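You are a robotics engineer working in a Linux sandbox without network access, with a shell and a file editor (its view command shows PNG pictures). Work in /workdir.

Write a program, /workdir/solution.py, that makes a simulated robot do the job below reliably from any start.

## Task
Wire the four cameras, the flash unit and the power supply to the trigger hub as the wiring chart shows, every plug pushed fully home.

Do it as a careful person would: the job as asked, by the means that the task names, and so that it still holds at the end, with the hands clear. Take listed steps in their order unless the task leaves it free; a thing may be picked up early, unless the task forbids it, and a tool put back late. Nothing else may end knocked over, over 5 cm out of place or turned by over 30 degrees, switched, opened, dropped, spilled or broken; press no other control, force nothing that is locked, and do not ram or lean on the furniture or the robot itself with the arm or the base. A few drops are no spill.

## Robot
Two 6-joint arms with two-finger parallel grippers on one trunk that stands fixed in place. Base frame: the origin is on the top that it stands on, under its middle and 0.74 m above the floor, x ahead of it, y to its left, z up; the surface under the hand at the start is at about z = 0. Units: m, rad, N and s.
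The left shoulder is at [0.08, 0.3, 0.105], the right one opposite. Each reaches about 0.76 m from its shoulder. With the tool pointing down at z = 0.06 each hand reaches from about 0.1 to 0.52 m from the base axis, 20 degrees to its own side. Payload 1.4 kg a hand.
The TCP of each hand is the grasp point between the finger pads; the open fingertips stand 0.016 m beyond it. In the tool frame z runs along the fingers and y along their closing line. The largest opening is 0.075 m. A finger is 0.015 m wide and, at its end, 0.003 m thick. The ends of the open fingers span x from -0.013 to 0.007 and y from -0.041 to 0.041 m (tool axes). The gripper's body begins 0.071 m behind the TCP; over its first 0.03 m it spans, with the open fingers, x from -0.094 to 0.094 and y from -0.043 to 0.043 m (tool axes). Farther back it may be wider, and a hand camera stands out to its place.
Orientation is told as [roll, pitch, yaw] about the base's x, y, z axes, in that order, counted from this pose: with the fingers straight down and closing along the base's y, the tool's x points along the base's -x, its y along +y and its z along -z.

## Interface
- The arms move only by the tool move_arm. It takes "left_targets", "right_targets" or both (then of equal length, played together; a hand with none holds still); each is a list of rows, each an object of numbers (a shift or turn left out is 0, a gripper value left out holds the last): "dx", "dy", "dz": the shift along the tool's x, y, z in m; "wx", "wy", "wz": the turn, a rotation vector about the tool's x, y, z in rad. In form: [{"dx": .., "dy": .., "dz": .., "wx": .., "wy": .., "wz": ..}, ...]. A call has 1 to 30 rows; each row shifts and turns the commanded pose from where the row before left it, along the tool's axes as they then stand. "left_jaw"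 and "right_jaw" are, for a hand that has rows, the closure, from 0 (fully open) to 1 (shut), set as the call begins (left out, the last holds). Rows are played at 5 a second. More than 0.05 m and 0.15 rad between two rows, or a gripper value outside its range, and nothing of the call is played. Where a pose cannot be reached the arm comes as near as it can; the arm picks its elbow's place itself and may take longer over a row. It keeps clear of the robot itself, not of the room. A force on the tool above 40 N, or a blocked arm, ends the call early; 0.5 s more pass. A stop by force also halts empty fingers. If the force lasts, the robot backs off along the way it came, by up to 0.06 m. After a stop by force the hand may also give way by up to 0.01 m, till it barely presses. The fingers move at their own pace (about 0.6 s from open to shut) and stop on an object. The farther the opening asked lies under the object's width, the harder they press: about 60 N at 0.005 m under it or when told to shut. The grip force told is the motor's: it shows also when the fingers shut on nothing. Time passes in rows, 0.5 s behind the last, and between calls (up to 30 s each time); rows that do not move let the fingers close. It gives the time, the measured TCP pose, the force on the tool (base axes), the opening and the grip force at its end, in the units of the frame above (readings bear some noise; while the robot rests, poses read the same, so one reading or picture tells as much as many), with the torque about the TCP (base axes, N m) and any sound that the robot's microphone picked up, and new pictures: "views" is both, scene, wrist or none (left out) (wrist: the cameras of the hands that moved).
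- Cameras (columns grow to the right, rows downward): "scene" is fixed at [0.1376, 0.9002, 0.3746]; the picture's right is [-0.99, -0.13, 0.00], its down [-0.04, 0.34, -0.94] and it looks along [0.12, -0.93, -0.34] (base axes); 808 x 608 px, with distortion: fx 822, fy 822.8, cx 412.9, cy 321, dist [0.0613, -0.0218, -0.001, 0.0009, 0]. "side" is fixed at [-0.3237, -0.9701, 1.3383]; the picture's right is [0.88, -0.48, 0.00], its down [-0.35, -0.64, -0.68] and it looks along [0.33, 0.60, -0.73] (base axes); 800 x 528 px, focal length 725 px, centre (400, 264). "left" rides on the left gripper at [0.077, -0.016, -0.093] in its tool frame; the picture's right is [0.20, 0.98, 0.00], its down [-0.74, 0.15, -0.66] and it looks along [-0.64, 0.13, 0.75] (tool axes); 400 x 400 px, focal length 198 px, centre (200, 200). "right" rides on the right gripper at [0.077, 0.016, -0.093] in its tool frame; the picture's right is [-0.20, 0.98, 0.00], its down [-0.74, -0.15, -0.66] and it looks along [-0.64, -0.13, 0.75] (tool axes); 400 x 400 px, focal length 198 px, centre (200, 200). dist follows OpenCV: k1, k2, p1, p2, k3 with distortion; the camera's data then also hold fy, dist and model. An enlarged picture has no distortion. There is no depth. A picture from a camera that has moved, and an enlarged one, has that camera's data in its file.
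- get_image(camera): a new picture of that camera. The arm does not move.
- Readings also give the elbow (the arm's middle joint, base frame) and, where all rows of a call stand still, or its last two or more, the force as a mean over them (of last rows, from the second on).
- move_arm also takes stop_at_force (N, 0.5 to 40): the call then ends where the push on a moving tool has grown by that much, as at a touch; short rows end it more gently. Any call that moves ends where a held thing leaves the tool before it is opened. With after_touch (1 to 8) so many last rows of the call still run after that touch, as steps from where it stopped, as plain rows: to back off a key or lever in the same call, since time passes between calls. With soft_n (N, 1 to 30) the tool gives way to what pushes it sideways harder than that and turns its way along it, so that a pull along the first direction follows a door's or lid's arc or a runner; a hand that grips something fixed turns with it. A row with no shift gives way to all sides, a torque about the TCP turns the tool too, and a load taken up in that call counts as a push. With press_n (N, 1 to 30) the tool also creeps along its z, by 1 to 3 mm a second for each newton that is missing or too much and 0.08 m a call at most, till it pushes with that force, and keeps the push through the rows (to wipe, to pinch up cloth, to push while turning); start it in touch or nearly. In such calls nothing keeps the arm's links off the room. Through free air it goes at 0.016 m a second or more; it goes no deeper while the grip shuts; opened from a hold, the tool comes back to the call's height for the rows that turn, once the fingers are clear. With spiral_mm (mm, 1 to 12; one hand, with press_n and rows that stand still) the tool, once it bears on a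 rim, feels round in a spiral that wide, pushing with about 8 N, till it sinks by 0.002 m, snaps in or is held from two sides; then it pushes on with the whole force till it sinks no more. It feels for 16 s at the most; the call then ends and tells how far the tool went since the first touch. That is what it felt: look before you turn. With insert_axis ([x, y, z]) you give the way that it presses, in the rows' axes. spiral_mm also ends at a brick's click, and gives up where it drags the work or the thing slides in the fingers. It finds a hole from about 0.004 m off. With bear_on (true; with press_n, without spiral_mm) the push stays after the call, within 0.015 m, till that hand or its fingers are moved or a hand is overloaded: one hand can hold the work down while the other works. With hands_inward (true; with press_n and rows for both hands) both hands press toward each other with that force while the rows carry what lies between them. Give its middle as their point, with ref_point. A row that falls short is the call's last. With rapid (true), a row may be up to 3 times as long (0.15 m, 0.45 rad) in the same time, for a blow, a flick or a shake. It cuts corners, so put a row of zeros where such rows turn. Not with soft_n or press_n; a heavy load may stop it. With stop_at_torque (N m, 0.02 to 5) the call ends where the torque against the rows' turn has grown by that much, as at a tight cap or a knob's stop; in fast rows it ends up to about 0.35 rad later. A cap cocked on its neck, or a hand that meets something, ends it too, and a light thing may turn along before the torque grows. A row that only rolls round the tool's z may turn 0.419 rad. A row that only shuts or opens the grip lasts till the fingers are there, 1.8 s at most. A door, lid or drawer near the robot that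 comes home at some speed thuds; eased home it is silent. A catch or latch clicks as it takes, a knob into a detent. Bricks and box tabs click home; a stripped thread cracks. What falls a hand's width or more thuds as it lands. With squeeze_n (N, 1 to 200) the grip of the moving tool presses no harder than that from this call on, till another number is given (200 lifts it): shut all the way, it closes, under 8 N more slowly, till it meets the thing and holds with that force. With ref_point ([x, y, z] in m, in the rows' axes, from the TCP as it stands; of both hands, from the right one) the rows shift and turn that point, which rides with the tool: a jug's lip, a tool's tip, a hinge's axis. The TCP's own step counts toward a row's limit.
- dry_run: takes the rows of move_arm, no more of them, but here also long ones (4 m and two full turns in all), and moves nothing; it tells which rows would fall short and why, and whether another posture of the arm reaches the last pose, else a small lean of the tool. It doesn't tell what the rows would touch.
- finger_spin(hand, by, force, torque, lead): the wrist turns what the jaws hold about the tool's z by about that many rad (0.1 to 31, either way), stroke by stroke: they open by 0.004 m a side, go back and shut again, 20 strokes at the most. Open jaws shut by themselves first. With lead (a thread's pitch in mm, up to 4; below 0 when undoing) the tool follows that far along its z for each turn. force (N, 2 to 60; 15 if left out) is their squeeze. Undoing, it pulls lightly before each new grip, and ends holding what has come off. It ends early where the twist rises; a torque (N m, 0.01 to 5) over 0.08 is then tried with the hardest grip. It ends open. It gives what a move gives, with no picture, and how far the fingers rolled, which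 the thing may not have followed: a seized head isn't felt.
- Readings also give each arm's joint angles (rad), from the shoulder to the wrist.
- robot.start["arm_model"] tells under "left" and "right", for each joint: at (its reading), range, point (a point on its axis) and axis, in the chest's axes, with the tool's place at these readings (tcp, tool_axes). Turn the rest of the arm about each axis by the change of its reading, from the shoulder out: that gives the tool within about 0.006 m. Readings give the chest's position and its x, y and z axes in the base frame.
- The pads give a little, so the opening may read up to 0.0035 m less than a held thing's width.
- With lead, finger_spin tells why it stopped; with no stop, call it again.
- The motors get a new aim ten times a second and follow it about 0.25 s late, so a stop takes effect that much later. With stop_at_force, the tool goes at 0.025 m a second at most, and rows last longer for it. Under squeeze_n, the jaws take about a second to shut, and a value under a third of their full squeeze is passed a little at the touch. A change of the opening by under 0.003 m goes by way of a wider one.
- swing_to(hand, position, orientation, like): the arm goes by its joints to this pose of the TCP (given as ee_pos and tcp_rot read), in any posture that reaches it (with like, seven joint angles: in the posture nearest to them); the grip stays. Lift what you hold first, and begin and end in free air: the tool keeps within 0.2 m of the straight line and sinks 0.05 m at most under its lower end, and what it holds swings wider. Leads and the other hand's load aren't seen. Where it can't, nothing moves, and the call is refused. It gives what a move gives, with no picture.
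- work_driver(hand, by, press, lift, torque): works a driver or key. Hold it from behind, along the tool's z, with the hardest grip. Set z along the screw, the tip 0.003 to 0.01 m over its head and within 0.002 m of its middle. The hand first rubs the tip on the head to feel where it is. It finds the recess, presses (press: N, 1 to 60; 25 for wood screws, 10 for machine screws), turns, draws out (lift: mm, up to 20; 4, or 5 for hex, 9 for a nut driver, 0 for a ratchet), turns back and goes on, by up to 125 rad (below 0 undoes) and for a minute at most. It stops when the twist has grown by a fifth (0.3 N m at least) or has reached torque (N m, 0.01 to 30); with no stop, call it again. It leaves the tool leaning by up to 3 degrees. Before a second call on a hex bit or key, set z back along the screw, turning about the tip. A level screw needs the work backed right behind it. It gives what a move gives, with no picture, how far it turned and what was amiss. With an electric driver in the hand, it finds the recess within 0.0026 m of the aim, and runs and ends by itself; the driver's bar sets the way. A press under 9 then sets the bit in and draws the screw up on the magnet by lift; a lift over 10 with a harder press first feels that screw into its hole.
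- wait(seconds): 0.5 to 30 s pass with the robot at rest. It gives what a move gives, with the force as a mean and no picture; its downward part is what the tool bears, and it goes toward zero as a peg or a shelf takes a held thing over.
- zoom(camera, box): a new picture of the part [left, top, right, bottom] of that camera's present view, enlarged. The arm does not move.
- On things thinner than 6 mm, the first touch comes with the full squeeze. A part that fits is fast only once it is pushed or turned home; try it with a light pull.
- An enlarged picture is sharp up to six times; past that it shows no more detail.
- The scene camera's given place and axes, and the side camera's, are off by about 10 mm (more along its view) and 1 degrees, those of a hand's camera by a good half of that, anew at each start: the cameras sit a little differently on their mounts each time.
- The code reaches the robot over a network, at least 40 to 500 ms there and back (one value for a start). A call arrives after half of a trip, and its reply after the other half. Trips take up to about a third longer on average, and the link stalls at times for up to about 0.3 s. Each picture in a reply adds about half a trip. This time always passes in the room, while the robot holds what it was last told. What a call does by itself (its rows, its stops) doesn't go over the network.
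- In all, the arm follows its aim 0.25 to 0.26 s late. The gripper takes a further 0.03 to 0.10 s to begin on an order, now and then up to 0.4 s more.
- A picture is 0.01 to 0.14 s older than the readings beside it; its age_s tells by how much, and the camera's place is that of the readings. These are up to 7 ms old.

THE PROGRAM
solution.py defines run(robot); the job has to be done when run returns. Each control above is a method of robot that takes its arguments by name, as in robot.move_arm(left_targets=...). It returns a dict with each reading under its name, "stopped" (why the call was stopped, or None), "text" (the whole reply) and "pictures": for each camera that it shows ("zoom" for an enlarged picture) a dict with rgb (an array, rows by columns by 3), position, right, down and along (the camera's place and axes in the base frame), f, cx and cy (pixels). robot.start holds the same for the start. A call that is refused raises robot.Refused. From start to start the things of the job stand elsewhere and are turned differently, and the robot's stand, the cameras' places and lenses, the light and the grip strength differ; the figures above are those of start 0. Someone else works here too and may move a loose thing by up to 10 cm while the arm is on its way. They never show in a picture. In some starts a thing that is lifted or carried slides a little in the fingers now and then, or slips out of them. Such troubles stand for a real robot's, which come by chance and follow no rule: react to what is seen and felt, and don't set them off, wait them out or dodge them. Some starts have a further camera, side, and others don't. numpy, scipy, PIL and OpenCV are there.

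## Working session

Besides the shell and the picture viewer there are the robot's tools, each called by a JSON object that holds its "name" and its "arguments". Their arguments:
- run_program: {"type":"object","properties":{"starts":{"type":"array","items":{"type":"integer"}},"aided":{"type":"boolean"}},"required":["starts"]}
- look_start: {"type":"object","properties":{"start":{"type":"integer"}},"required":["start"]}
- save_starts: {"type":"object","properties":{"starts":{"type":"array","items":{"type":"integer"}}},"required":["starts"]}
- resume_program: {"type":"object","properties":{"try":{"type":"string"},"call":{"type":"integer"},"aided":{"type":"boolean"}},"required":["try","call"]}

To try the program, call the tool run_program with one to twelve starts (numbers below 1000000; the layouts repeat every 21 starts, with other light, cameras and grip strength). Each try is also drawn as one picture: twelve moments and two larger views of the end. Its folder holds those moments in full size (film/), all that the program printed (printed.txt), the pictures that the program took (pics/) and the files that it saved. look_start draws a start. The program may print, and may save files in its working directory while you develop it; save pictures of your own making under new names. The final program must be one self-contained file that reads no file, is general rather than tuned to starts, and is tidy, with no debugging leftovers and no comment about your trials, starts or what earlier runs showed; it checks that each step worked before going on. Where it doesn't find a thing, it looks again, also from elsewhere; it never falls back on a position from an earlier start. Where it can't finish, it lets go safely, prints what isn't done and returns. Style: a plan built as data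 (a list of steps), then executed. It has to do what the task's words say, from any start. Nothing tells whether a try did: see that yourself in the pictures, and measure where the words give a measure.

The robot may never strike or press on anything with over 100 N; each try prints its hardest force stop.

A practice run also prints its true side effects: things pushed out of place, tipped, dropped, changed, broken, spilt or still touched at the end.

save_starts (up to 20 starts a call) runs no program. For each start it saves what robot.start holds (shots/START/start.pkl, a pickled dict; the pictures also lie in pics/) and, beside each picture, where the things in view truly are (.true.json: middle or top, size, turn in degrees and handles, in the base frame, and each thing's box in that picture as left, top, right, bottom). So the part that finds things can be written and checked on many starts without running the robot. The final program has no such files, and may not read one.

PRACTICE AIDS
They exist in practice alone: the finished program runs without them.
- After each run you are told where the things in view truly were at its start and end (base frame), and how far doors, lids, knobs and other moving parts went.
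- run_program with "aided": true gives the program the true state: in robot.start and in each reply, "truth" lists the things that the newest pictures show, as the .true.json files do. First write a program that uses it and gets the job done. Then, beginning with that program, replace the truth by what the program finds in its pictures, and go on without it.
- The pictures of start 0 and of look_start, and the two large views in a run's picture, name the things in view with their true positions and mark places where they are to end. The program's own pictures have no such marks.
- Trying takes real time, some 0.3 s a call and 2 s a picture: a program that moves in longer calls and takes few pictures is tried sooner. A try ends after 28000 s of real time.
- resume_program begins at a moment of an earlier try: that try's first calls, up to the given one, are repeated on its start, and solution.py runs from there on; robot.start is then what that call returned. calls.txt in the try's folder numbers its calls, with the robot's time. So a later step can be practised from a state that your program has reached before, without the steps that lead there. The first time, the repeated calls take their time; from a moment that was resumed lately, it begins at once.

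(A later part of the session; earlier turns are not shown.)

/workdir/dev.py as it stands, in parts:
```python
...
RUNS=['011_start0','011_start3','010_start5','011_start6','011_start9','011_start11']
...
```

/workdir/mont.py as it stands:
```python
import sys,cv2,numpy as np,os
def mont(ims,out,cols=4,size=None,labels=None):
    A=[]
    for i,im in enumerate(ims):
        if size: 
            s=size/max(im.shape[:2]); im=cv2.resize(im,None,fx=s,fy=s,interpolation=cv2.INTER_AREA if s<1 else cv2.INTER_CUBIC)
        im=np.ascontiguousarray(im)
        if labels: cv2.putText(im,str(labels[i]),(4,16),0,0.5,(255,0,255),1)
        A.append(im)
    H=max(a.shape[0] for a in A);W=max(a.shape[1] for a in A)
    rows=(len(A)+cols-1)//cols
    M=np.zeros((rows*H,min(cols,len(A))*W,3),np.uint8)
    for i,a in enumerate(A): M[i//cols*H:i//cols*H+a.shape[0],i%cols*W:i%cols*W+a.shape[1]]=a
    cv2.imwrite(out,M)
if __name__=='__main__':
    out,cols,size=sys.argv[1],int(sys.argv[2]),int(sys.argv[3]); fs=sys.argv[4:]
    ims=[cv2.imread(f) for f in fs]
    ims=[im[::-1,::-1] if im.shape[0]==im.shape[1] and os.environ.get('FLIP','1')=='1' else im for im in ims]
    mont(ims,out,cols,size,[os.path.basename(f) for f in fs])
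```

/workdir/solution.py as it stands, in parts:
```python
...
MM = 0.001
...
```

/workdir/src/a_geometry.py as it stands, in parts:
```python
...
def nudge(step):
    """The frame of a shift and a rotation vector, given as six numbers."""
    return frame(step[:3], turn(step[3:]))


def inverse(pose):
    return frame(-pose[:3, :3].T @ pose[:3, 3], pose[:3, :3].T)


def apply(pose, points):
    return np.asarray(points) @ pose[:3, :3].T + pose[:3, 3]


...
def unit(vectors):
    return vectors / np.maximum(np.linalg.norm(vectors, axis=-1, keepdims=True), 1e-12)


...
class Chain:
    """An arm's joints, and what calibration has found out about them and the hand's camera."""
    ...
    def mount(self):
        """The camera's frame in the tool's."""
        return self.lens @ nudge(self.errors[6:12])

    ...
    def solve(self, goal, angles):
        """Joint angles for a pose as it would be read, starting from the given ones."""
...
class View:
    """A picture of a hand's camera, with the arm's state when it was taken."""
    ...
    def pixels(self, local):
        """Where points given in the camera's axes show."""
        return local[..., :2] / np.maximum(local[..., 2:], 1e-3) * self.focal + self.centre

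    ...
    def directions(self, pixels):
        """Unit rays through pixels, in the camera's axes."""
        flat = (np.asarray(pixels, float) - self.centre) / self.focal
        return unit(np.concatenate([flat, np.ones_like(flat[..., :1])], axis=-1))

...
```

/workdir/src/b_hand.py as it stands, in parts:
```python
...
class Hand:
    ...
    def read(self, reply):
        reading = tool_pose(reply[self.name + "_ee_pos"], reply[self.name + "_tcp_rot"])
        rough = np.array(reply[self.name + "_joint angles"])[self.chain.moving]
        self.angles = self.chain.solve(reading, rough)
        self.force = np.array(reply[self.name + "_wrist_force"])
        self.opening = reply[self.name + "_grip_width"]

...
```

View /workdir/v/a.png

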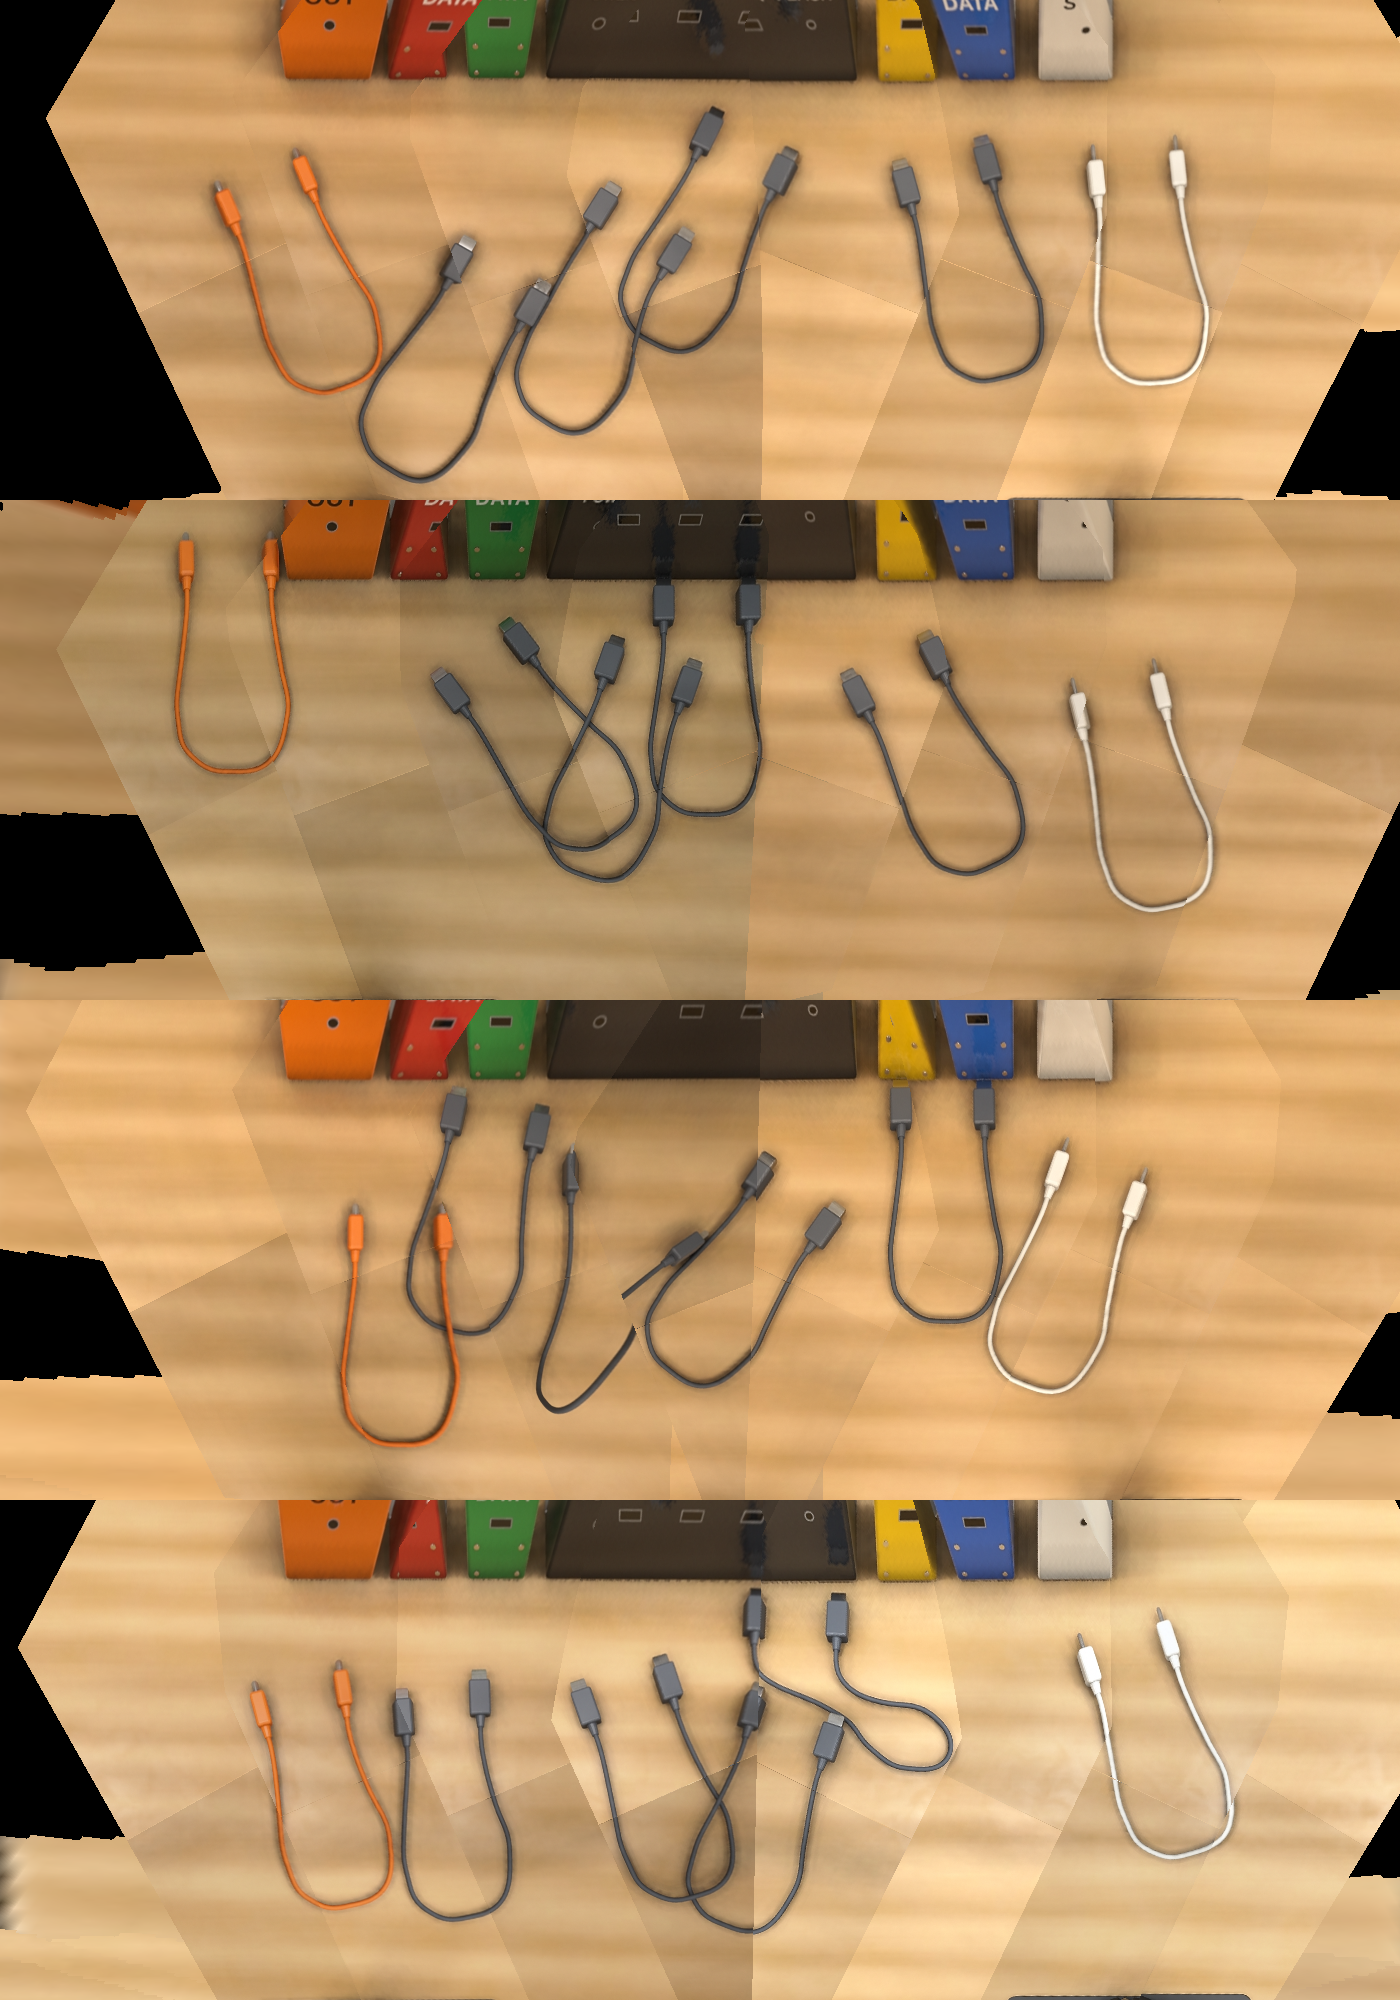

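```bash
cd /workdir && FLIP=0 python mont.py v/a.png 3 500 runs/013_start0/{hover,down,closed,lifted,front,beside}.png; python - <<'E'
from dev import *
st=pickle.load(open('shots/0/start.pkl','rb')); c=Chain(st,'left'); print(c.limits, c.points, c.axes)
E
```

```text
[[-2.58  3.02]
 [-1.54  2.06]
 [ 0.03  3.05]
 [-1.54  1.54]
 [ 0.03  3.11]
 [-2.06  2.06]] [[0.06 0.3  0.06]
 [0.08 0.3  0.1 ]
 [0.19 0.3  0.34]
 [0.44 0.3  0.36]
 [0.48 0.3  0.28]
 [0.44 0.3  0.25]] [[ 0.    0.   -1.  ]
 [ 0.01  1.    0.  ]
 [ 0.01  1.    0.  ]
 [ 0.01  1.    0.  ]
 [ 1.   -0.01 -0.02]
 [ 0.02  0.01  1.  ]]
```

View /workdir/v/a.png

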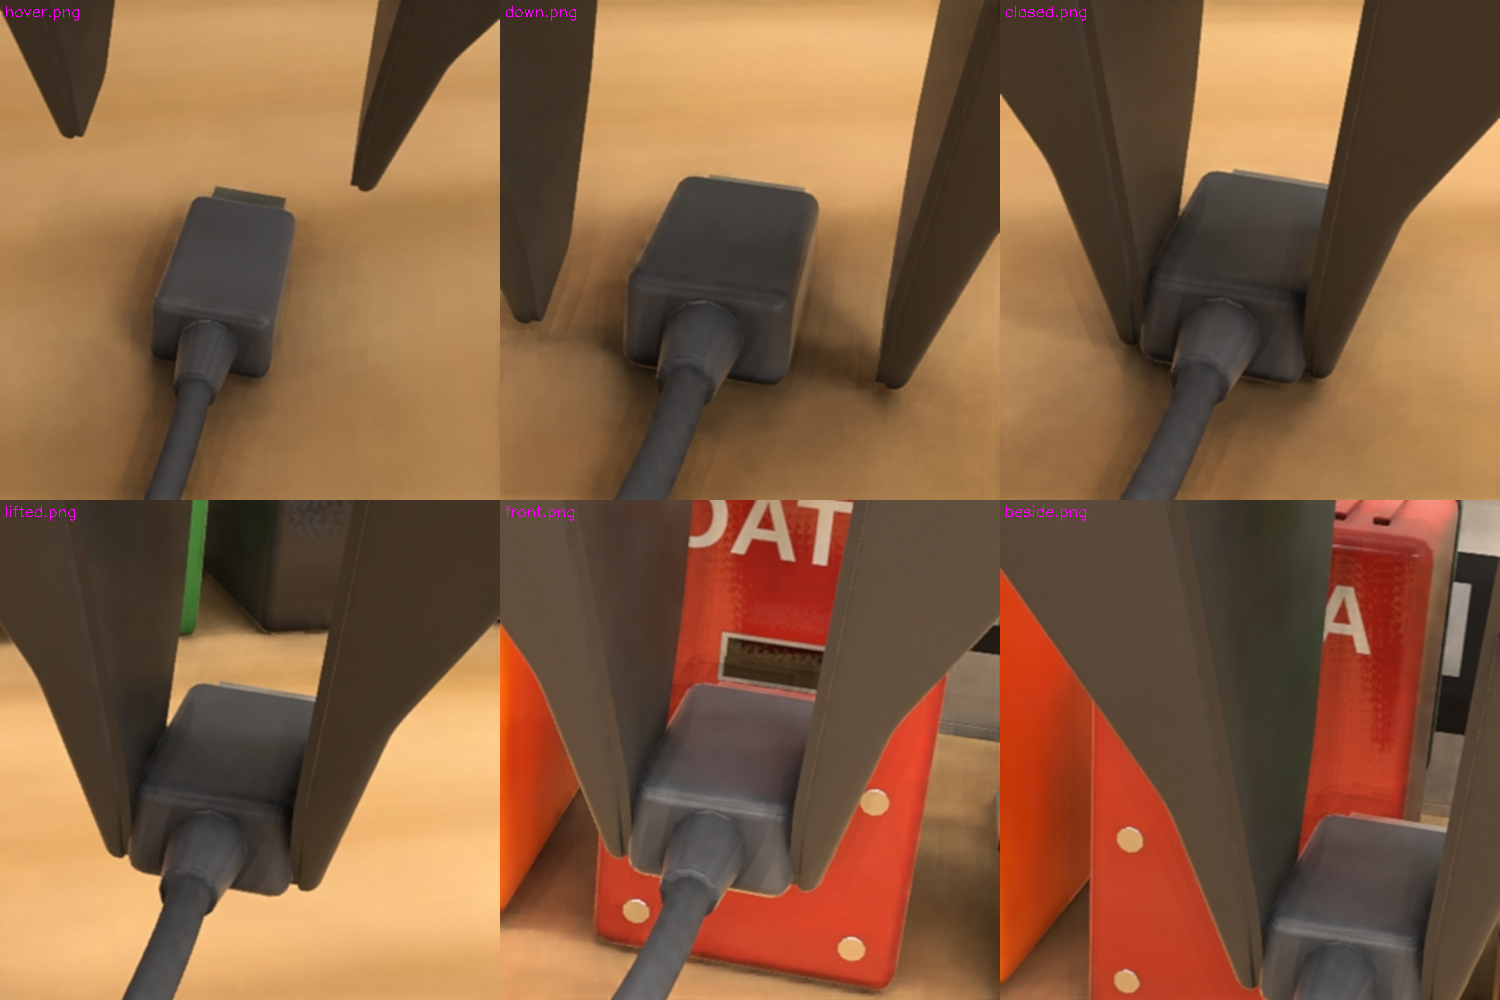

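```bash
cd /workdir && sed -n 1,30p runs/013_start0/dbg.txt | cut -c1-200; tail -25 runs/013_start0/solution.py; python - <<'E'
from dev import *
V=pickle.load(open('runs/013_start0/V.pkl','rb')); print(type(V),len(V)); 
for k in V: print(k if isinstance(V,dict) else [type(a) for a in k])
E
```

```text
hover pos [279.22 237.1   41.41] err [0. 0. 0.] [0. 0. 0.] lag [ 8.57 -4.85  8.92 -2.61 -4.32  3.13] F [ 0.  -0.1  2.3] w 35.1 None 2.5
down pos [277.39 236.88  12.62] err [0.77 2.01 2.72] [ 0.29 -0.12  0.43] lag [  5.06   6.15   8.03 -13.37  -5.97   0.02] F [0.6 0.1 3. ] w 35.1 None 3.4
nudge pos [277.7  235.16  11.43] err [1.08 0.29 1.52] [ 0.17 -0.12 -0.02] lag [  4.91   6.29  14.42 -18.77  -9.04   1.62] F [-1.5  2.4  5.2] w 35.1 None 4.2
closed pos [276.64 233.38  10.95] err [ 0.01 -1.48  1.04] [-0.42  0.09 -0.2 ] lag [  4.8    6.74  11.79 -17.33   2.23  -0.21] F [-0.9  0.9  4. ] w 16.0 None 6.6
clock: 6.6
left_ee_pos: [0.273, 0.2415, 0.0139]
left_tcp_rot: [-0.009, -0.431, -0.492]
left_wrist_force: [-0.9, 0.9, 4.0]
left_mean force: [-1.01, 0.62, 3.89]
left_moment: [0.01, 0.1, 0.02]
left_grip_width: 0.016
left_grip_force: 59.9
left_joint angles: [0.227, -0.339, 0.0, 2.569, 0.494, 1.452, -0.243]
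left_elbow: [-0.0063, 0.313, 0.3539]
right_ee_pos: [0.3992, -0.2946, 0.1199]
right_tcp_rot: [0.012, 0.017, -0.002]
right_wrist_force: [0.6, 0.2, -0.5]
right_mean force: [-0.04, 0.09, -0.15]
right_moment: [0.01, -0.01, 0.01]
right_grip_width: 0.0749
right_grip_force: 0.1
right_joint angles: [0.009, 0.454, 0.0, 1.29, 1.415, 1.559, 0.01]
right_elbow: [0.1969, -0.2982, 0.338]
left joints allow a turn about the tool's z of: [1.92, -2.443]
chest position: [0.0, 0.0001, 0.105]
chest axes: [[1.0, 0.0, 0.0], [0.0, 1.0, 0.0], [0.0, 0.0, 1.0]]
lifted pos [275.13 234.18  53.05] err [0. 0. 0.] [0. 0. 0.] lag [  1.59 -12.58 -18.04  19.45   8.81   1.81] F [ 1.9 -0.8 -4.7] w 16.0 None 8.2
beside pos [389.81 236.44  49.96] err [ -5.24 -22.52  -2.15] [-0.03  0.73 -0.63] lag [-8.23  2.18 -8.04 -6.38  3.9   1.21] F [-2.1  0.6  1.1] w 16.0 None 10.5
front pos [393.66 258.45  49.88] err [-1.39 -0.51 -2.22] [0.37 0.66 0.23] lag [-5.41 -7.88  2.27 -6.95 -8.48 -6.4 ] F [ 2.  -1.3  0.8] w 16.0 None 11.4
nudge pos [394.91 259.36  50.51] err [-0.14  0.4  -1.6 ] [0.02 0.48 0.06] lag [ -3.84 -15.82   6.27 -11.31  -7.51  -6.2 ] F [ 2.9 -0.5 -0.3] w 16.0 None 12.2
def nudge_to(A,goal,n=3):
    q=A.chain.true_angles(goal,A.angles)
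    for i in range(n):
        A.play([A.aim+(q-A.angles)]); st(A,'nudge',goal)

def run(robot):
    H=hands0(robot); A=H['left']; V={}
    yaw=np.radians(-30)-0.029
    P=plug_frame(mine([0.284,0.237,0])+[0,0,-0.0055+0.0055],yaw)@frame([0.015,0,0])
    G=P@GRIP
    A.move(shifted(G,[0,0,0.10]),shifted(G,[0,0,0.03]),opening=0.035); st(A,'hover')
    V['hover']=zoomat(A,P[:3,3],50)
    A.move(G); st(A,'down',G); nudge_to(A,G,1)
    V['down']=zoomat(A,P[:3,3],40); scene(robot,'s_down',P[:3,3])
    A.play([A.aim]*5,opening=0); st(A,'closed',G); say(A.reply['text'])
    V['closed']=zoomat(A,P[:3,3],40); scene(robot,'s_closed',P[:3,3])
    S=sock(0.2572,0.0422); T=S@frame([-0.008-0.015,0,0])@GRIP
    A.move(shifted(G,[0,0,0.05])); st(A,'lifted')
    V['lifted']=zoomat(A,(A.pose@inverse(GRIP))[:3,3],40); scene(robot,'s_lifted',A.pose[:3,3],100)
    A.move(T@frame([0,-0.02,0])); st(A,'beside',T)
    V['beside']=zoomat(A,S[:3,3],40)
    A.move(T); st(A,'front',T); nudge_to(A,T,2)
    V['front']=zoomat(A,(A.pose@inverse(GRIP))[:3,3],40); scene(robot,'s_front',S[:3,3]); V['full']=A.view()
    for k,v in V.items(): save(k,v.rgb)
    pickle.dump({k:(v.rgb,v.focal,v.centre,v.angles,v.opening) for k,v in V.items()},open('V.pkl','wb'))
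<class 'dict'> 7
hover
down
closed
lifted
beside
front
full
```

```bash
cd /workdir && cat > u6.py <<'E'
from dev import *
ch,S,views=pickle.load(open('v/011_start0_n.pkl','rb')); c=ch['left']
V=pickle.load(open('runs/013_start0/V.pkl','rb'))
def mk(k):
    rgb,f,ce,q,w=V[k]; return View({'rgb':rgb,'f':f,'cx':ce[0]+.5,'cy':ce[1]+.5},c,q),w
def onplane(v,p,y):
    M=c.mount; d=M[:3,:3]@v.directions(399-np.array(p)*0.8); return (M[:3,3]+d*(y-M[1,3])/d[1])*1000
v,w=mk('lifted'); print(c.mount[:3,3]*1000,w)
for p in((182,5),(177,100),(168,222)): print('far finger front edge',onplane(v,p,0.002+0.0085))
for p in((342,5),(325,150),(297,380)): print('near finger rear edge',onplane(v,p,0.002-0.0085))
for p in((25,5),(75,150),(125,340)): print('far finger rear edge',onplane(v,p,0.002+0.0085))
v,w=mk('hover')
for p in((113,5),(107,70),(85,133)): print('far front',onplane(v,p,0.002+w/2))
for p in((378,5),(365,90),(352,182)): print('near',onplane(v,p,0.002-w/2))
ims=[]
v,w=mk('full'); im=cv2.resize(v.rgb[::-1,::-1,::-1],None,fx=2.5,fy=2.5); ims.append(im)
ims.append(cv2.resize(S['left'][7][0].rgb[::-1,::-1,::-1],None,fx=2.5,fy=2.5))
mont(ims,'v/a.png',2)
E
rm v/a.png; python u6.py
```

```text
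[ 69.63 -10.56 -90.31] 0.016
far finger front edge [-20.25  10.5   -8.03]
far finger front edge [-17.03  10.5    2.22]
far finger front edge [-11.29  10.5   15.49]
near finger rear edge [  1.26  -6.5  -29.87]
near finger rear edge [  2.97  -6.5  -15.86]
near finger rear edge [ 8.1  -6.5  11.23]
far finger rear edge [ 19.25  10.5  -42.53]
far finger rear edge [ 14.14  10.5  -24.36]
far finger rear edge [ 7.05 10.5  11.15]
far front [-11.79  19.55  10.33]
far front [-6.51 19.55 17.88]
far front [ 4.02 19.55 17.61]
near [-26.18 -15.55  18.65]
near [-16.23 -15.55  26.11]
near [ -3.39 -15.55  30.45]
```

View /workdir/v/a.png

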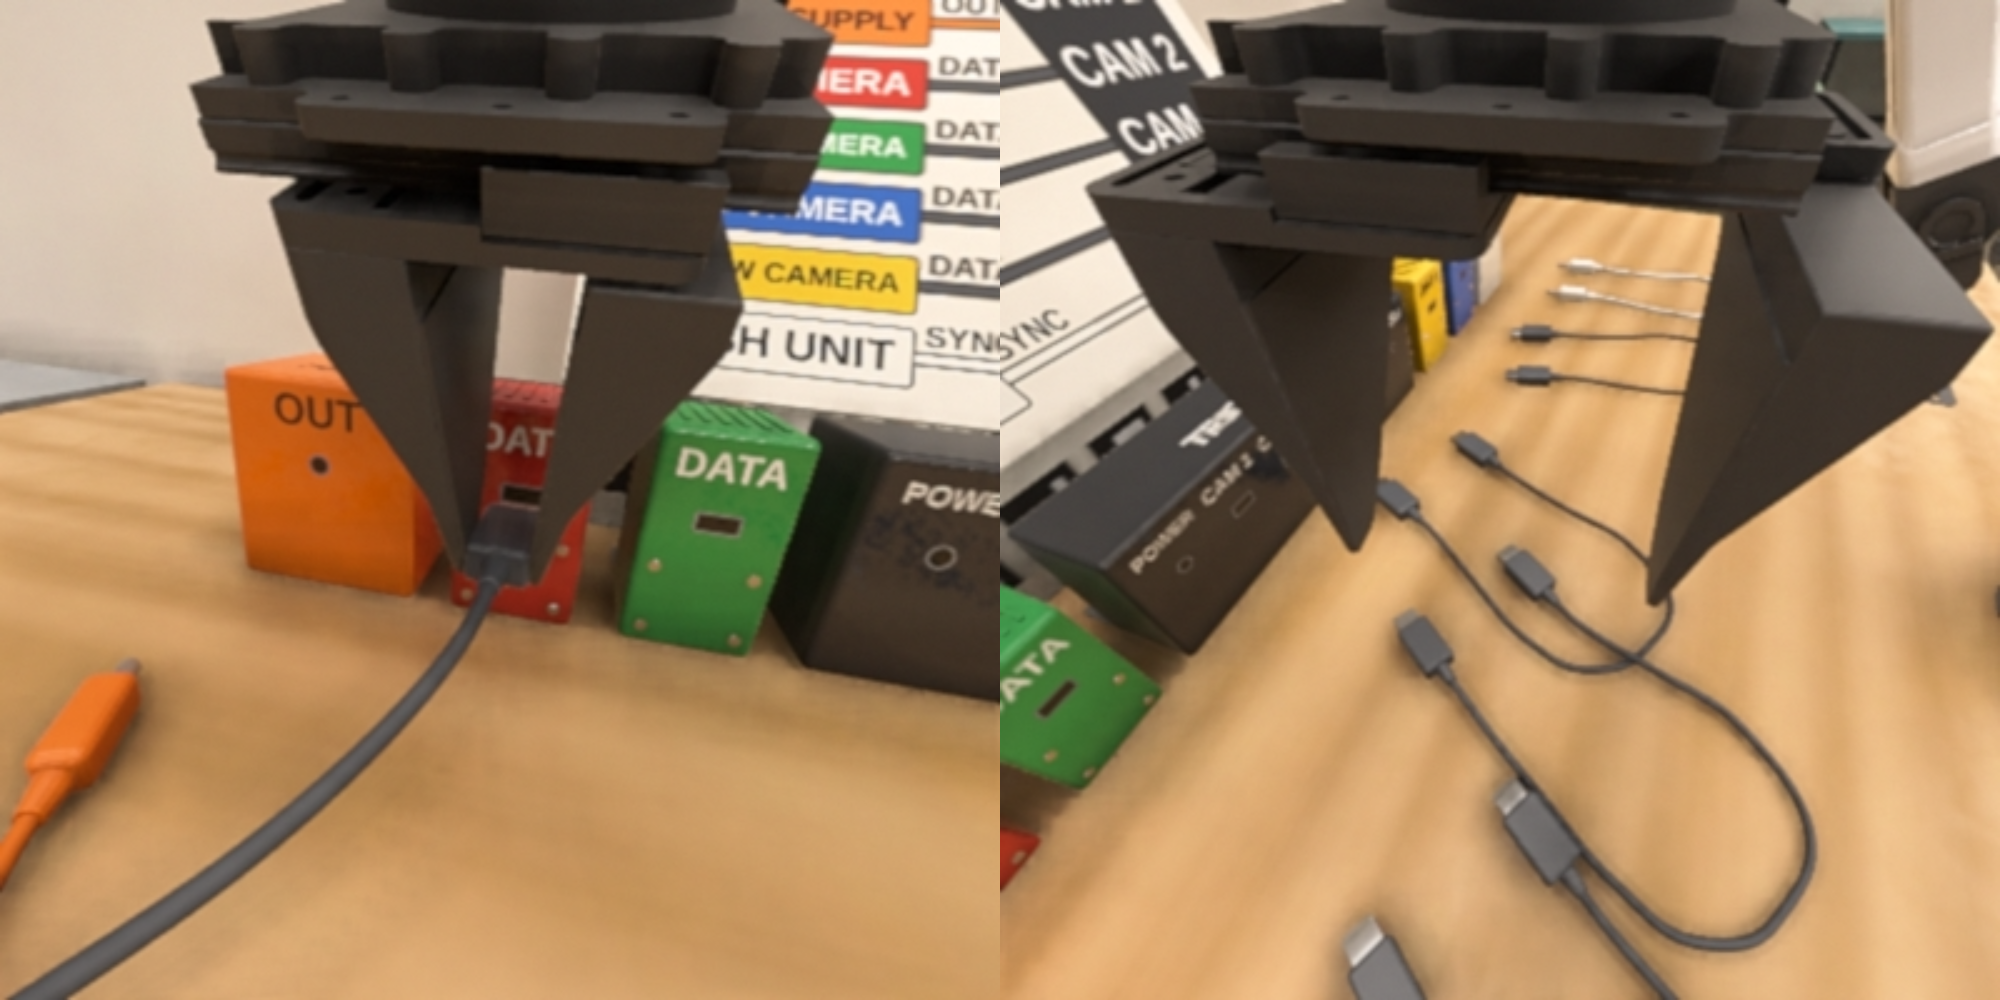

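```bash
cd /workdir && cat > u7.py <<'E'
from dev import *
from scipy.optimize import minimize
D=[]
for run in RUNS:
    ch,S,views=pickle.load(open(f'v/{run}_n.pkl','rb')); log=pickle.load(open(f'runs/{run}/log.pkl','rb'))
    for h in ch:
        ws=[e[3][h+'_grip_width'] for e in log[1:] if e[0]=='f'+h]
        for vs,w in zip(S['f'+h],ws):
            v=vs[1]; g=v.rgb.max(2); t,_=cv2.threshold(g,0,255,cv2.THRESH_OTSU); D.append((v,w,(g<t)))
print(len(D),[d[1] for d in D[:3]])
def parts(p):
    # levels: z, rear x, front x, thickness
    L=np.array([[15.75,6,p[0],p[1]],[p[2],p[3],p[4],p[5]],[-45,p[6],p[7],p[8]]])
    return [np.array([(x,y,z) for z,r,f,t in L[i:i+2] for x in(r,f) for y in(p[9],t)])*MM for i in(0,1)]
def render(v,w,p,k=1):
    m=np.zeros((400,400),np.uint8); Mi=inverse(v.chain.mount)
    for s in(-1,1):
        for P in parts(p):
            Q=P*(1,s,1)+(0,0.002+s*w/2,0); u=v.pixels(apply(Mi,Q)); cv2.fillConvexPoly(m,cv2.convexHull((u*16).astype(np.int32)),255,cv2.LINE_AA,4)
    return m/255
def cost(p): return np.mean([np.abs(render(v,w,p)-m)[:290].mean() for v,w,m in D])
p=np.array([-2,2.5,-5,10,-15,8,18,-25,25,0.])
r=minimize(cost,p,method='Powell',options=dict(maxfev=700,xtol=0.05,ftol=1e-3)); print(r.x,r.fun,cost(p))
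ims=[]
for v,w,m in D[:6]+D[12:18]:
    im=v.rgb[...,::-1].copy(); e=cv2.Canny((render(v,w,r.x)*255).astype(np.uint8),50,100)>0; im[e]=(0,255,0); ims.append(im[::-1,::-1])
mont(ims,'v/a.png',3)
E
rm v/a.png; python u7.py
```

```text
36 [0.075, 0.0379, 0.015]
[  -6.73    0.87  -23.8     6.83  -39.64   10.67    0.01 -933.93   25.18   -0.1 ] 0.05430165370745999 0.11106082187664337
```

View /workdir/v/a.png

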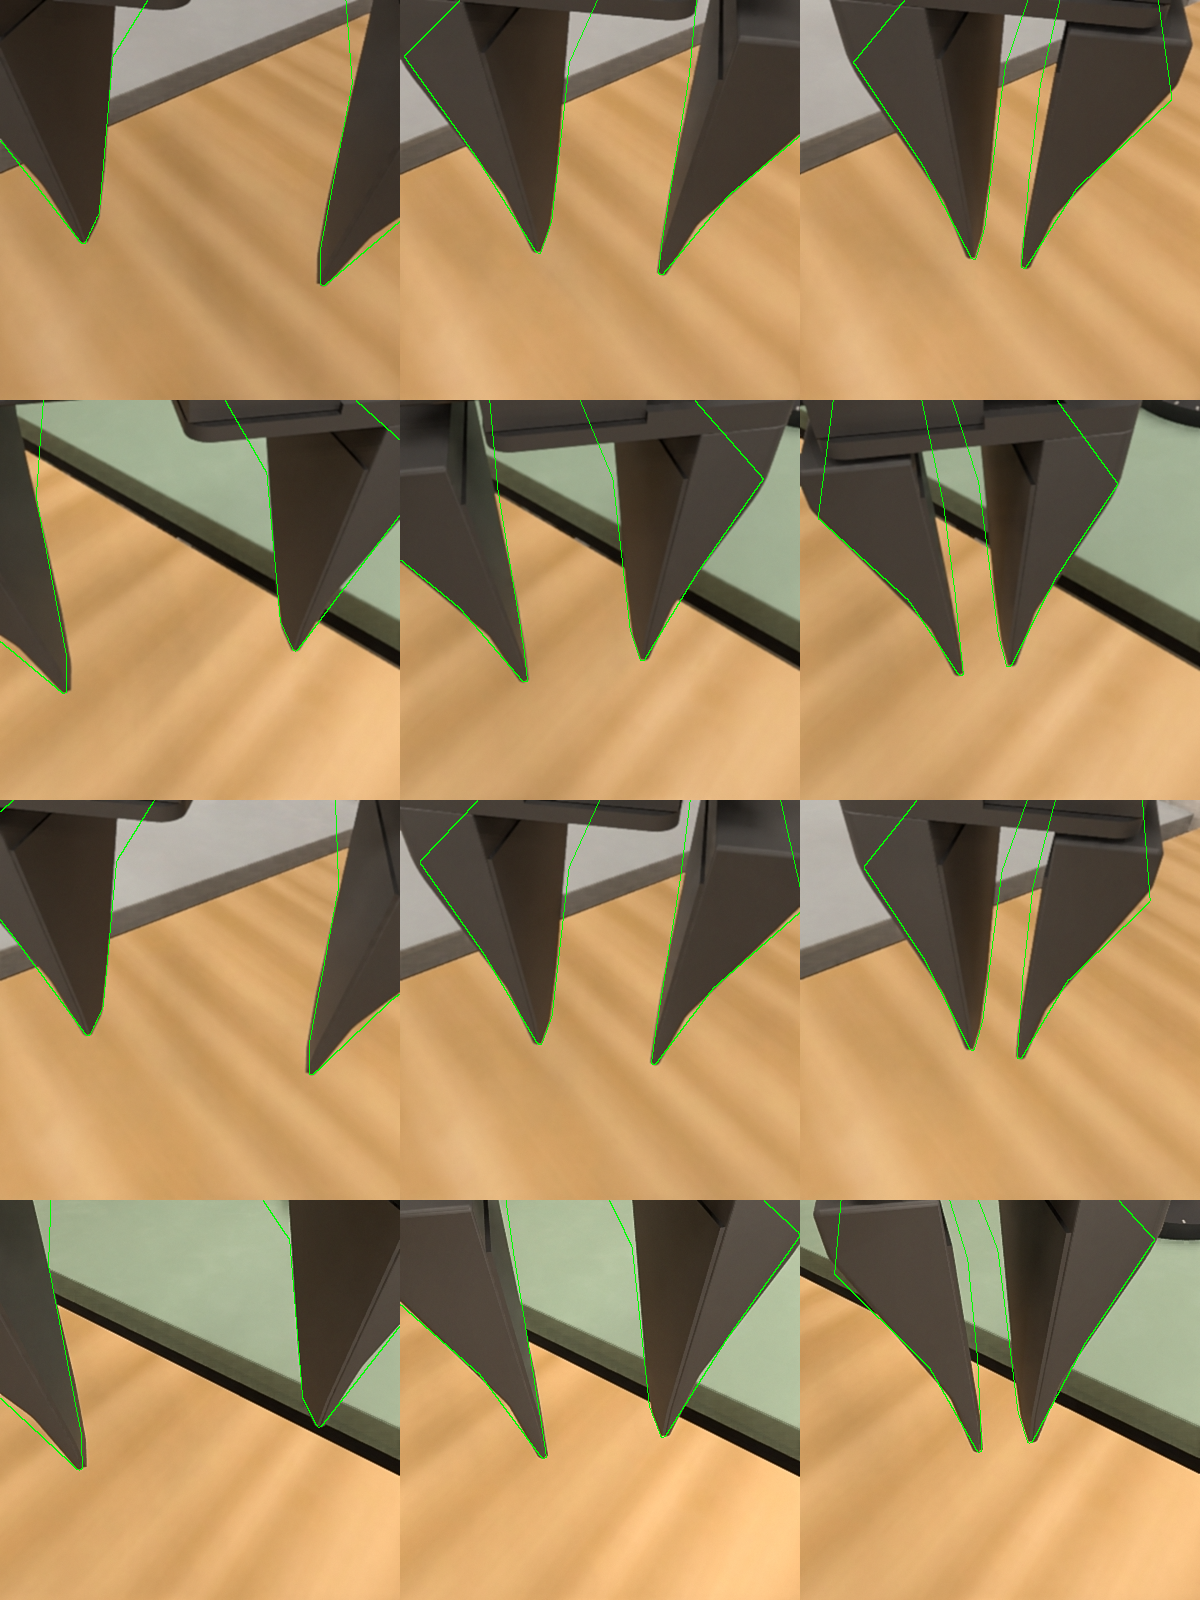

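```bash
cd /workdir && cat > u7.py <<'E'
from dev import *
D=[];CH=[]
for run in RUNS:
    ch,S,views=pickle.load(open(f'v/{run}_n.pkl','rb')); log=pickle.load(open(f'runs/{run}/log.pkl','rb'))
    for h in ch:
        CH.append(ch[h]); ws=[e[3][h+'_grip_width'] for e in log[1:] if e[0]=='f'+h]
        for vs,w in zip(S['f'+h],ws):
            v=vs[1]; g=cv2.GaussianBlur(v.rgb.max(2).astype(np.float32),(0,0),0.7); lo=cv2.erode(g,np.ones((7,7))); hi=cv2.dilate(g,np.ones((7,7)))
            d=g-(lo+hi)/2; ok=(hi-lo>75)&(lo<100); lab,_=ndimage.label(ndimage.binary_opening(g<105,iterations=1))
            r,c=np.nonzero((d[:,:-1]*d[:,1:]<0)&ok[:,:-1]); x=c+d[r,c]/(d[r,c]-d[r,c+1]); P=np.c_[x,r][(r<300)&(r%2==0)]
            D.append((len(CH)-1,v,w,P))
def parts(p):
    L=np.array([[p[10],p[11],p[0],p[1]],[p[2],p[3],p[4],p[5]],[-45,p[6],p[7],p[8]]])
    return [np.array([(x,y,z) for z,r,f,t in L[i:i+2] for x in(r,f) for y in(p[9],t)])*MM for i in(0,1)]
def hulls(v,w,p,e):
    Mi=inverse(v.chain.mount@nudge(e))
    for s in(-1,1):
        for P in parts(p):
            u=v.pixels(apply(Mi,P*(1,s,1)+(0,p[12]*MM+s*w/2,0))); yield u[cv2.convexHull(u.astype(np.float32),returnPoints=False)[:,0]]
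def sd(H,P):
    n=unit(np.roll(H,-1,0)-H)[:,::-1]*(1,-1); return ((P[:,None]-H)*n).sum(2).max(1)
def one(p,k,e): return np.concatenate([np.min([sd(H,P) for H in hulls(v,w,p,e)],0) for i,v,w,P in D if i==k]+[e/([0.003]*3+[0.005]*3)*5])
p0=np.array([-6,1.5,-2,9,-14,5,20,-28,25,0.,15.75,6,2]); n=len(p0)
def res(x): return np.concatenate([one(x[:n],k,e) for k,e in enumerate(x[n:].reshape(-1,6))]+[(x[:n]-p0)/10])
from scipy.sparse import lil_matrix
x=np.r_[p0,np.zeros(6*len(CH))]; L=[len(one(p0,k,np.zeros(6))) for k in range(len(CH))]; Sp=lil_matrix((sum(L)+n,len(x))); Sp[:,:n]=1; o=0
for k,l in enumerate(L): Sp[o:o+l,n+6*k:n+6*k+6]=1; o+=l
for fs in(4,1.5,0.7):
    r=least_squares(res,x,loss='cauchy',f_scale=fs,jac_sparsity=Sp,x_scale=np.r_[[1]*n,[.001]*6*len(CH)],max_nfev=15); x=r.x; print(x[:n],np.median(abs(r.fun)))
E=x[n:].reshape(-1,6)
for c,e in zip(CH,E): print('mount',c.mount[:3,3]*1000,'corr',e[:3]*1000,np.degrees(e[3:]),'->',(c.mount@nudge(e))[:3,3]*1000)
pickle.dump((x[:n],E),open('v/finger.pkl','wb'))
ims=[]
for i,v,w,P in D[:6]:
    im=v.rgb[...,::-1].copy()
    for H in hulls(v,w,x[:n],E[i]): cv2.polylines(im,[(H*16).astype(np.int32)],True,(0,255,0),1,cv2.LINE_AA,4)
    ims.append(im[::-1,::-1])
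mont(ims,'v/a.png',3)
E
rm v/a.png; python u7.py
```

```text
[ -7.03   3.44  -4.77   4.32 -19.7    6.56  13.17 -28.79  17.29  -0.72  15.48   6.59   1.67] 2.1159429552663256
[ -7.02   2.56  -4.56   4.15 -21.42   7.05  11.83 -29.03  18.11  -0.4   16.36   7.11   1.73] 1.5186432702904558
[ -6.99   2.55  -4.57   4.13 -22.22   7.17  11.32 -29.12  18.37  -0.32  16.75   7.05   1.76] 1.3571294191496879
mount [ 69.63 -10.56 -90.31] corr [-0.26 -1.49 -0.95] [ 0.01 -0.01 -0.  ] -> [ 71.3  -11.16 -90.07]
mount [ 71.7   13.44 -95.51] corr [-0.23 -1.19 -0.66] [0.01 0.   0.  ] -> [ 73.05  13.5  -95.23]
mount [ 71.11 -14.28 -88.43] corr [-0.39 -1.25 -1.02] [ 0.01 -0.01 -0.  ] -> [ 72.61 -14.99 -88.36]
mount [ 82.44  16.7  -91.57] corr [ 0.03 -1.23 -0.56] [0.01 0.   0.  ] -> [ 83.71  17.   -91.2 ]
mount [ 77.06 -13.13 -95.46] corr [-0.47 -1.39 -0.66] [ 0.01 -0.01 -0.  ] -> [ 78.42 -13.89 -95.06]
mount [ 71.51  18.72 -87.5 ] corr [-0.11 -1.41 -1.2 ] [0.01 0.   0.  ] -> [ 73.34  19.01 -87.51]
mount [ 78.79 -14.12 -94.54] corr [-0.37 -1.34 -0.88] [ 0.01 -0.01 -0.  ] -> [ 80.28 -14.79 -94.33]
mount [ 77.85  21.28 -93.98] corr [-0.17 -1.49 -0.98] [0.01 0.   0.  ] -> [ 79.62  21.5  -93.76]
mount [ 76.27 -14.   -94.7 ] corr [-0.45 -1.28 -1.17] [ 0.01 -0.01 -0.  ] -> [ 77.88 -14.78 -94.73]
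mount [ 77.8   15.27 -88.81] corr [-0.13 -1.42 -0.81] [ 0.01  0.01 -0.  ] -> [ 79.39  15.49 -88.5 ]
mount [ 68.39  -8.38 -87.15] corr [-0.27 -1.4  -0.77] [-0.   -0.01 -0.  ] -> [ 69.87  -8.95 -86.82]
mount [ 72.63  14.58 -84.74] corr [-0.15 -1.11 -1.09] [0.01 0.   0.  ] -> [ 74.18  14.76 -84.85]
```

View /workdir/v/a.png

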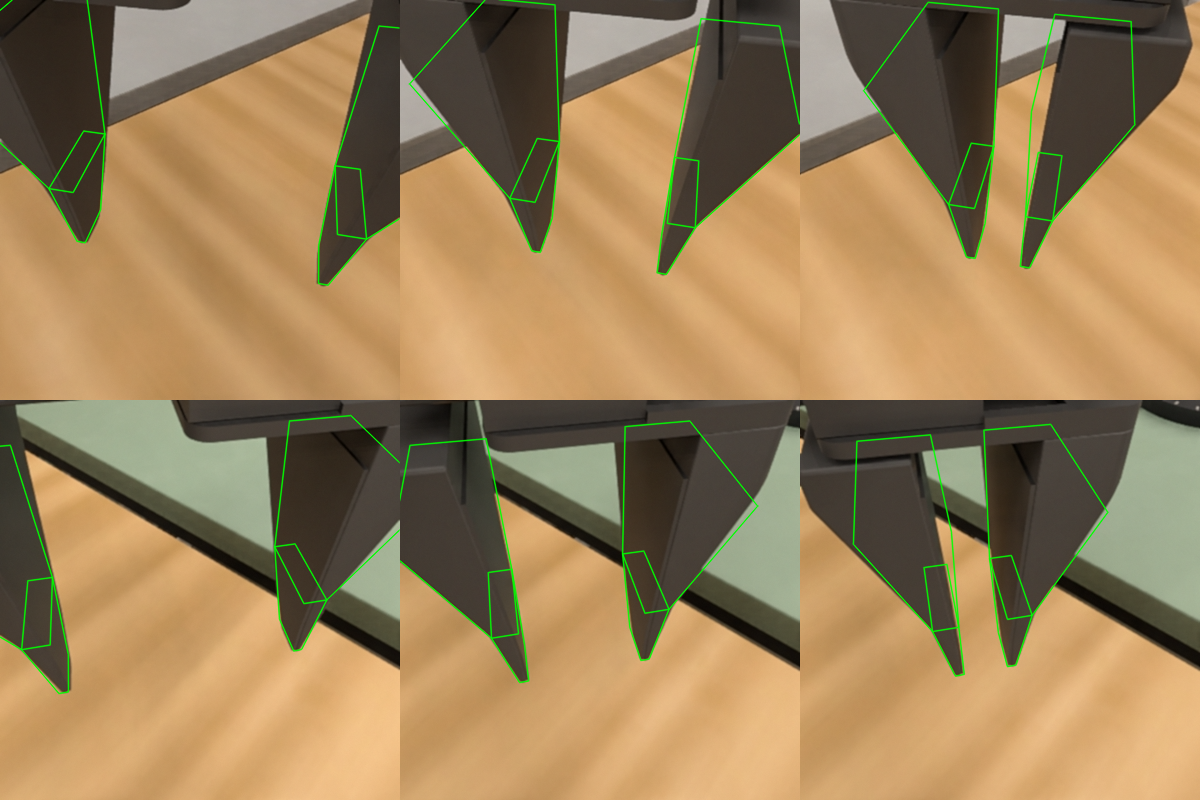

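```bash
cd /workdir && python - <<'E'
s=open('u7.py').read()
s=s.replace("for z,r,f,t in L[i:i+2] for x in(r,f) for y in(p[9],t)])","for (z,r,f,t),y0 in zip(L[i:i+2],[p[9],p[13],p[14]][i:i+2]) for x in(r,f) for y in(y0,t)])")
s=s.replace("25,0.,15.75,6,2])","25,0.,15.75,6,2,0.5,2])")
a=s.index("for fs in"); b=s.index("E=x[n:]")
s=s[:a]+'''for fs in(6,6,4,4,2,2,1.5,1,1,0.7,0.7,0.7):
    H=np.zeros((len(x),)*2); g=np.zeros(len(x)); H[:n,:n]=np.eye(n)/4; g[:n]=-(x[:n]-p0)/4; R=[]
    for k in range(len(CH)):
        ix=np.r_[:n,n+6*k:n+6*k+6]; y=x[ix]; f=lambda y:one(y[:n],k,y[n:]); r=f(y); h=np.r_[[.01]*n,[1e-5]*6]
        J=np.array([(f(y+h*e)-r)/d for e,d in zip(np.eye(len(y)),h)]).T; w=1/(1+(r/fs)**2); w[-6:]=1; R+=[r]
        H[np.ix_(ix,ix)]+=J.T@(J*w[:,None]); g[ix]-=J.T@(w*r)
    x+=np.linalg.solve(H,g)
print(x[:n],np.median(abs(np.concatenate(R))))
'''+s[b:]
open('u7.py','w').write(s)
E
rm v/a.png; python u7.py
```

```text
[ -7.48   2.84  -7.62   4.19 -32.12   7.63   3.77 -49.69  23.32  -0.04  19.24   4.41   2.5    0.75   3.06] 0.338761924932828
mount [ 69.63 -10.56 -90.31] corr [-0.54 -0.83  0.07] [-0.08  0.23  0.01] -> [ 70.11 -11.21 -89.72]
mount [ 71.7   13.44 -95.51] corr [ 0.3  -0.28 -0.65] [0.09 0.28 0.13] -> [ 72.26  13.88 -95.81]
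mount [ 71.11 -14.28 -88.43] corr [-0.17 -0.24 -0.42] [ 0.06 -0.03  0.03] -> [ 71.53 -14.54 -88.58]
mount [ 82.44  16.7  -91.57] corr [ 0.86 -0.87  0.45] [ 0.02  0.17 -0.11] -> [ 82.63  17.61 -90.66]
mount [ 77.06 -13.13 -95.46] corr [-0.78 -0.78  0.31] [-0.02  0.23  0.07] -> [ 77.28 -13.97 -94.72]
mount [ 71.51  18.72 -87.5 ] corr [ 0.7  -0.85 -0.45] [0.01 0.22 0.01] -> [ 72.28  19.6  -87.29]
mount [ 78.79 -14.12 -94.54] corr [-0.56 -0.9   0.24] [-0.05  0.17  0.01] -> [ 79.19 -14.77 -93.77]
mount [ 77.85  21.28 -93.98] corr [ 0.43 -0.63 -0.87] [0.05 0.34 0.01] -> [ 78.78  21.93 -94.23]
mount [ 76.27 -14.   -94.7 ] corr [-0.47 -0.17 -0.37] [0.04 0.06 0.13] -> [ 76.55 -14.53 -94.87]
mount [ 77.8   15.27 -88.81] corr [ 0.46 -1.19  0.23] [ 0.03  0.22 -0.08] -> [ 78.43  15.88 -87.85]
mount [ 68.39  -8.38 -87.15] corr [-0.4  -0.69  0.26] [-0.04  0.18  0.03] -> [ 68.65  -8.84 -86.5 ]
mount [ 72.63  14.58 -84.74] corr [ 0.25 -0.49 -0.92] [0.08 0.34 0.06] -> [ 73.52  15.03 -85.12]
```

View /workdir/v/a.png

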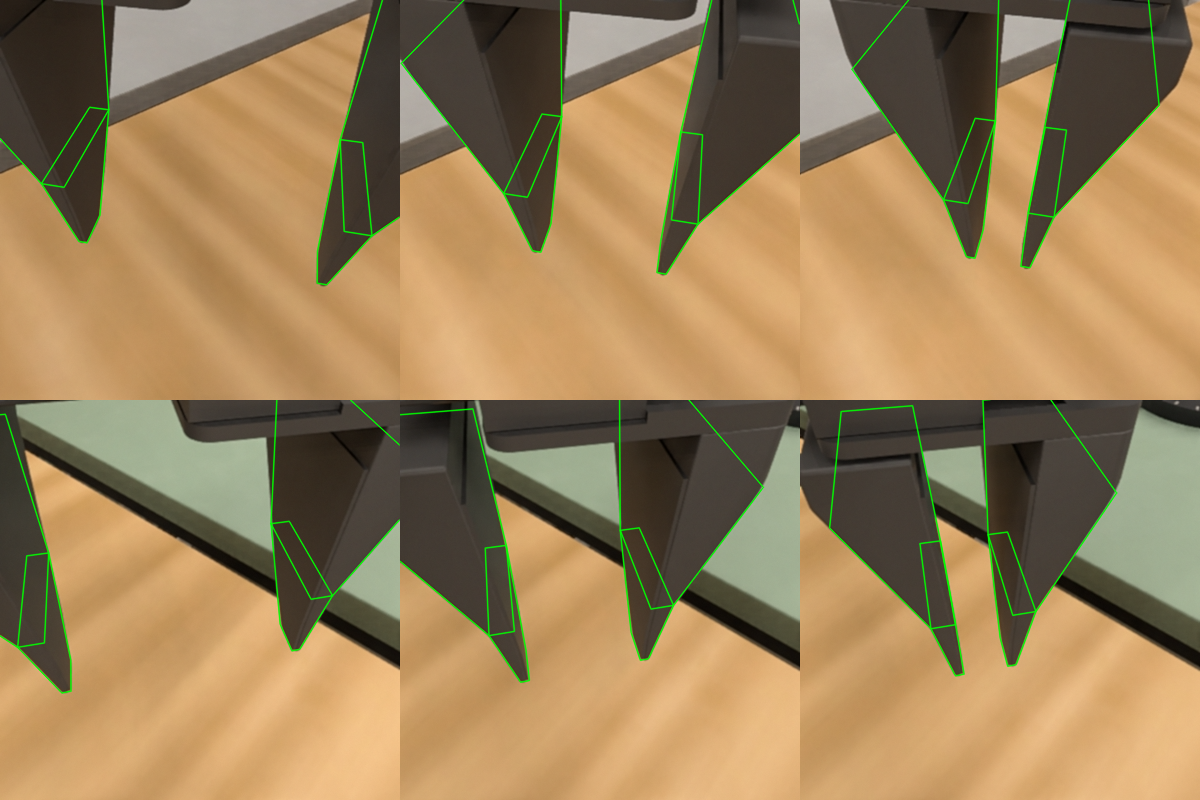

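```bash
cd /workdir && FLIP=0 python mont.py v/a.png 2 700 runs/013_start0/{s_lifted,s_front,s_closed}.png runs/020_start0/s1.png
```

```text
(no output)
```

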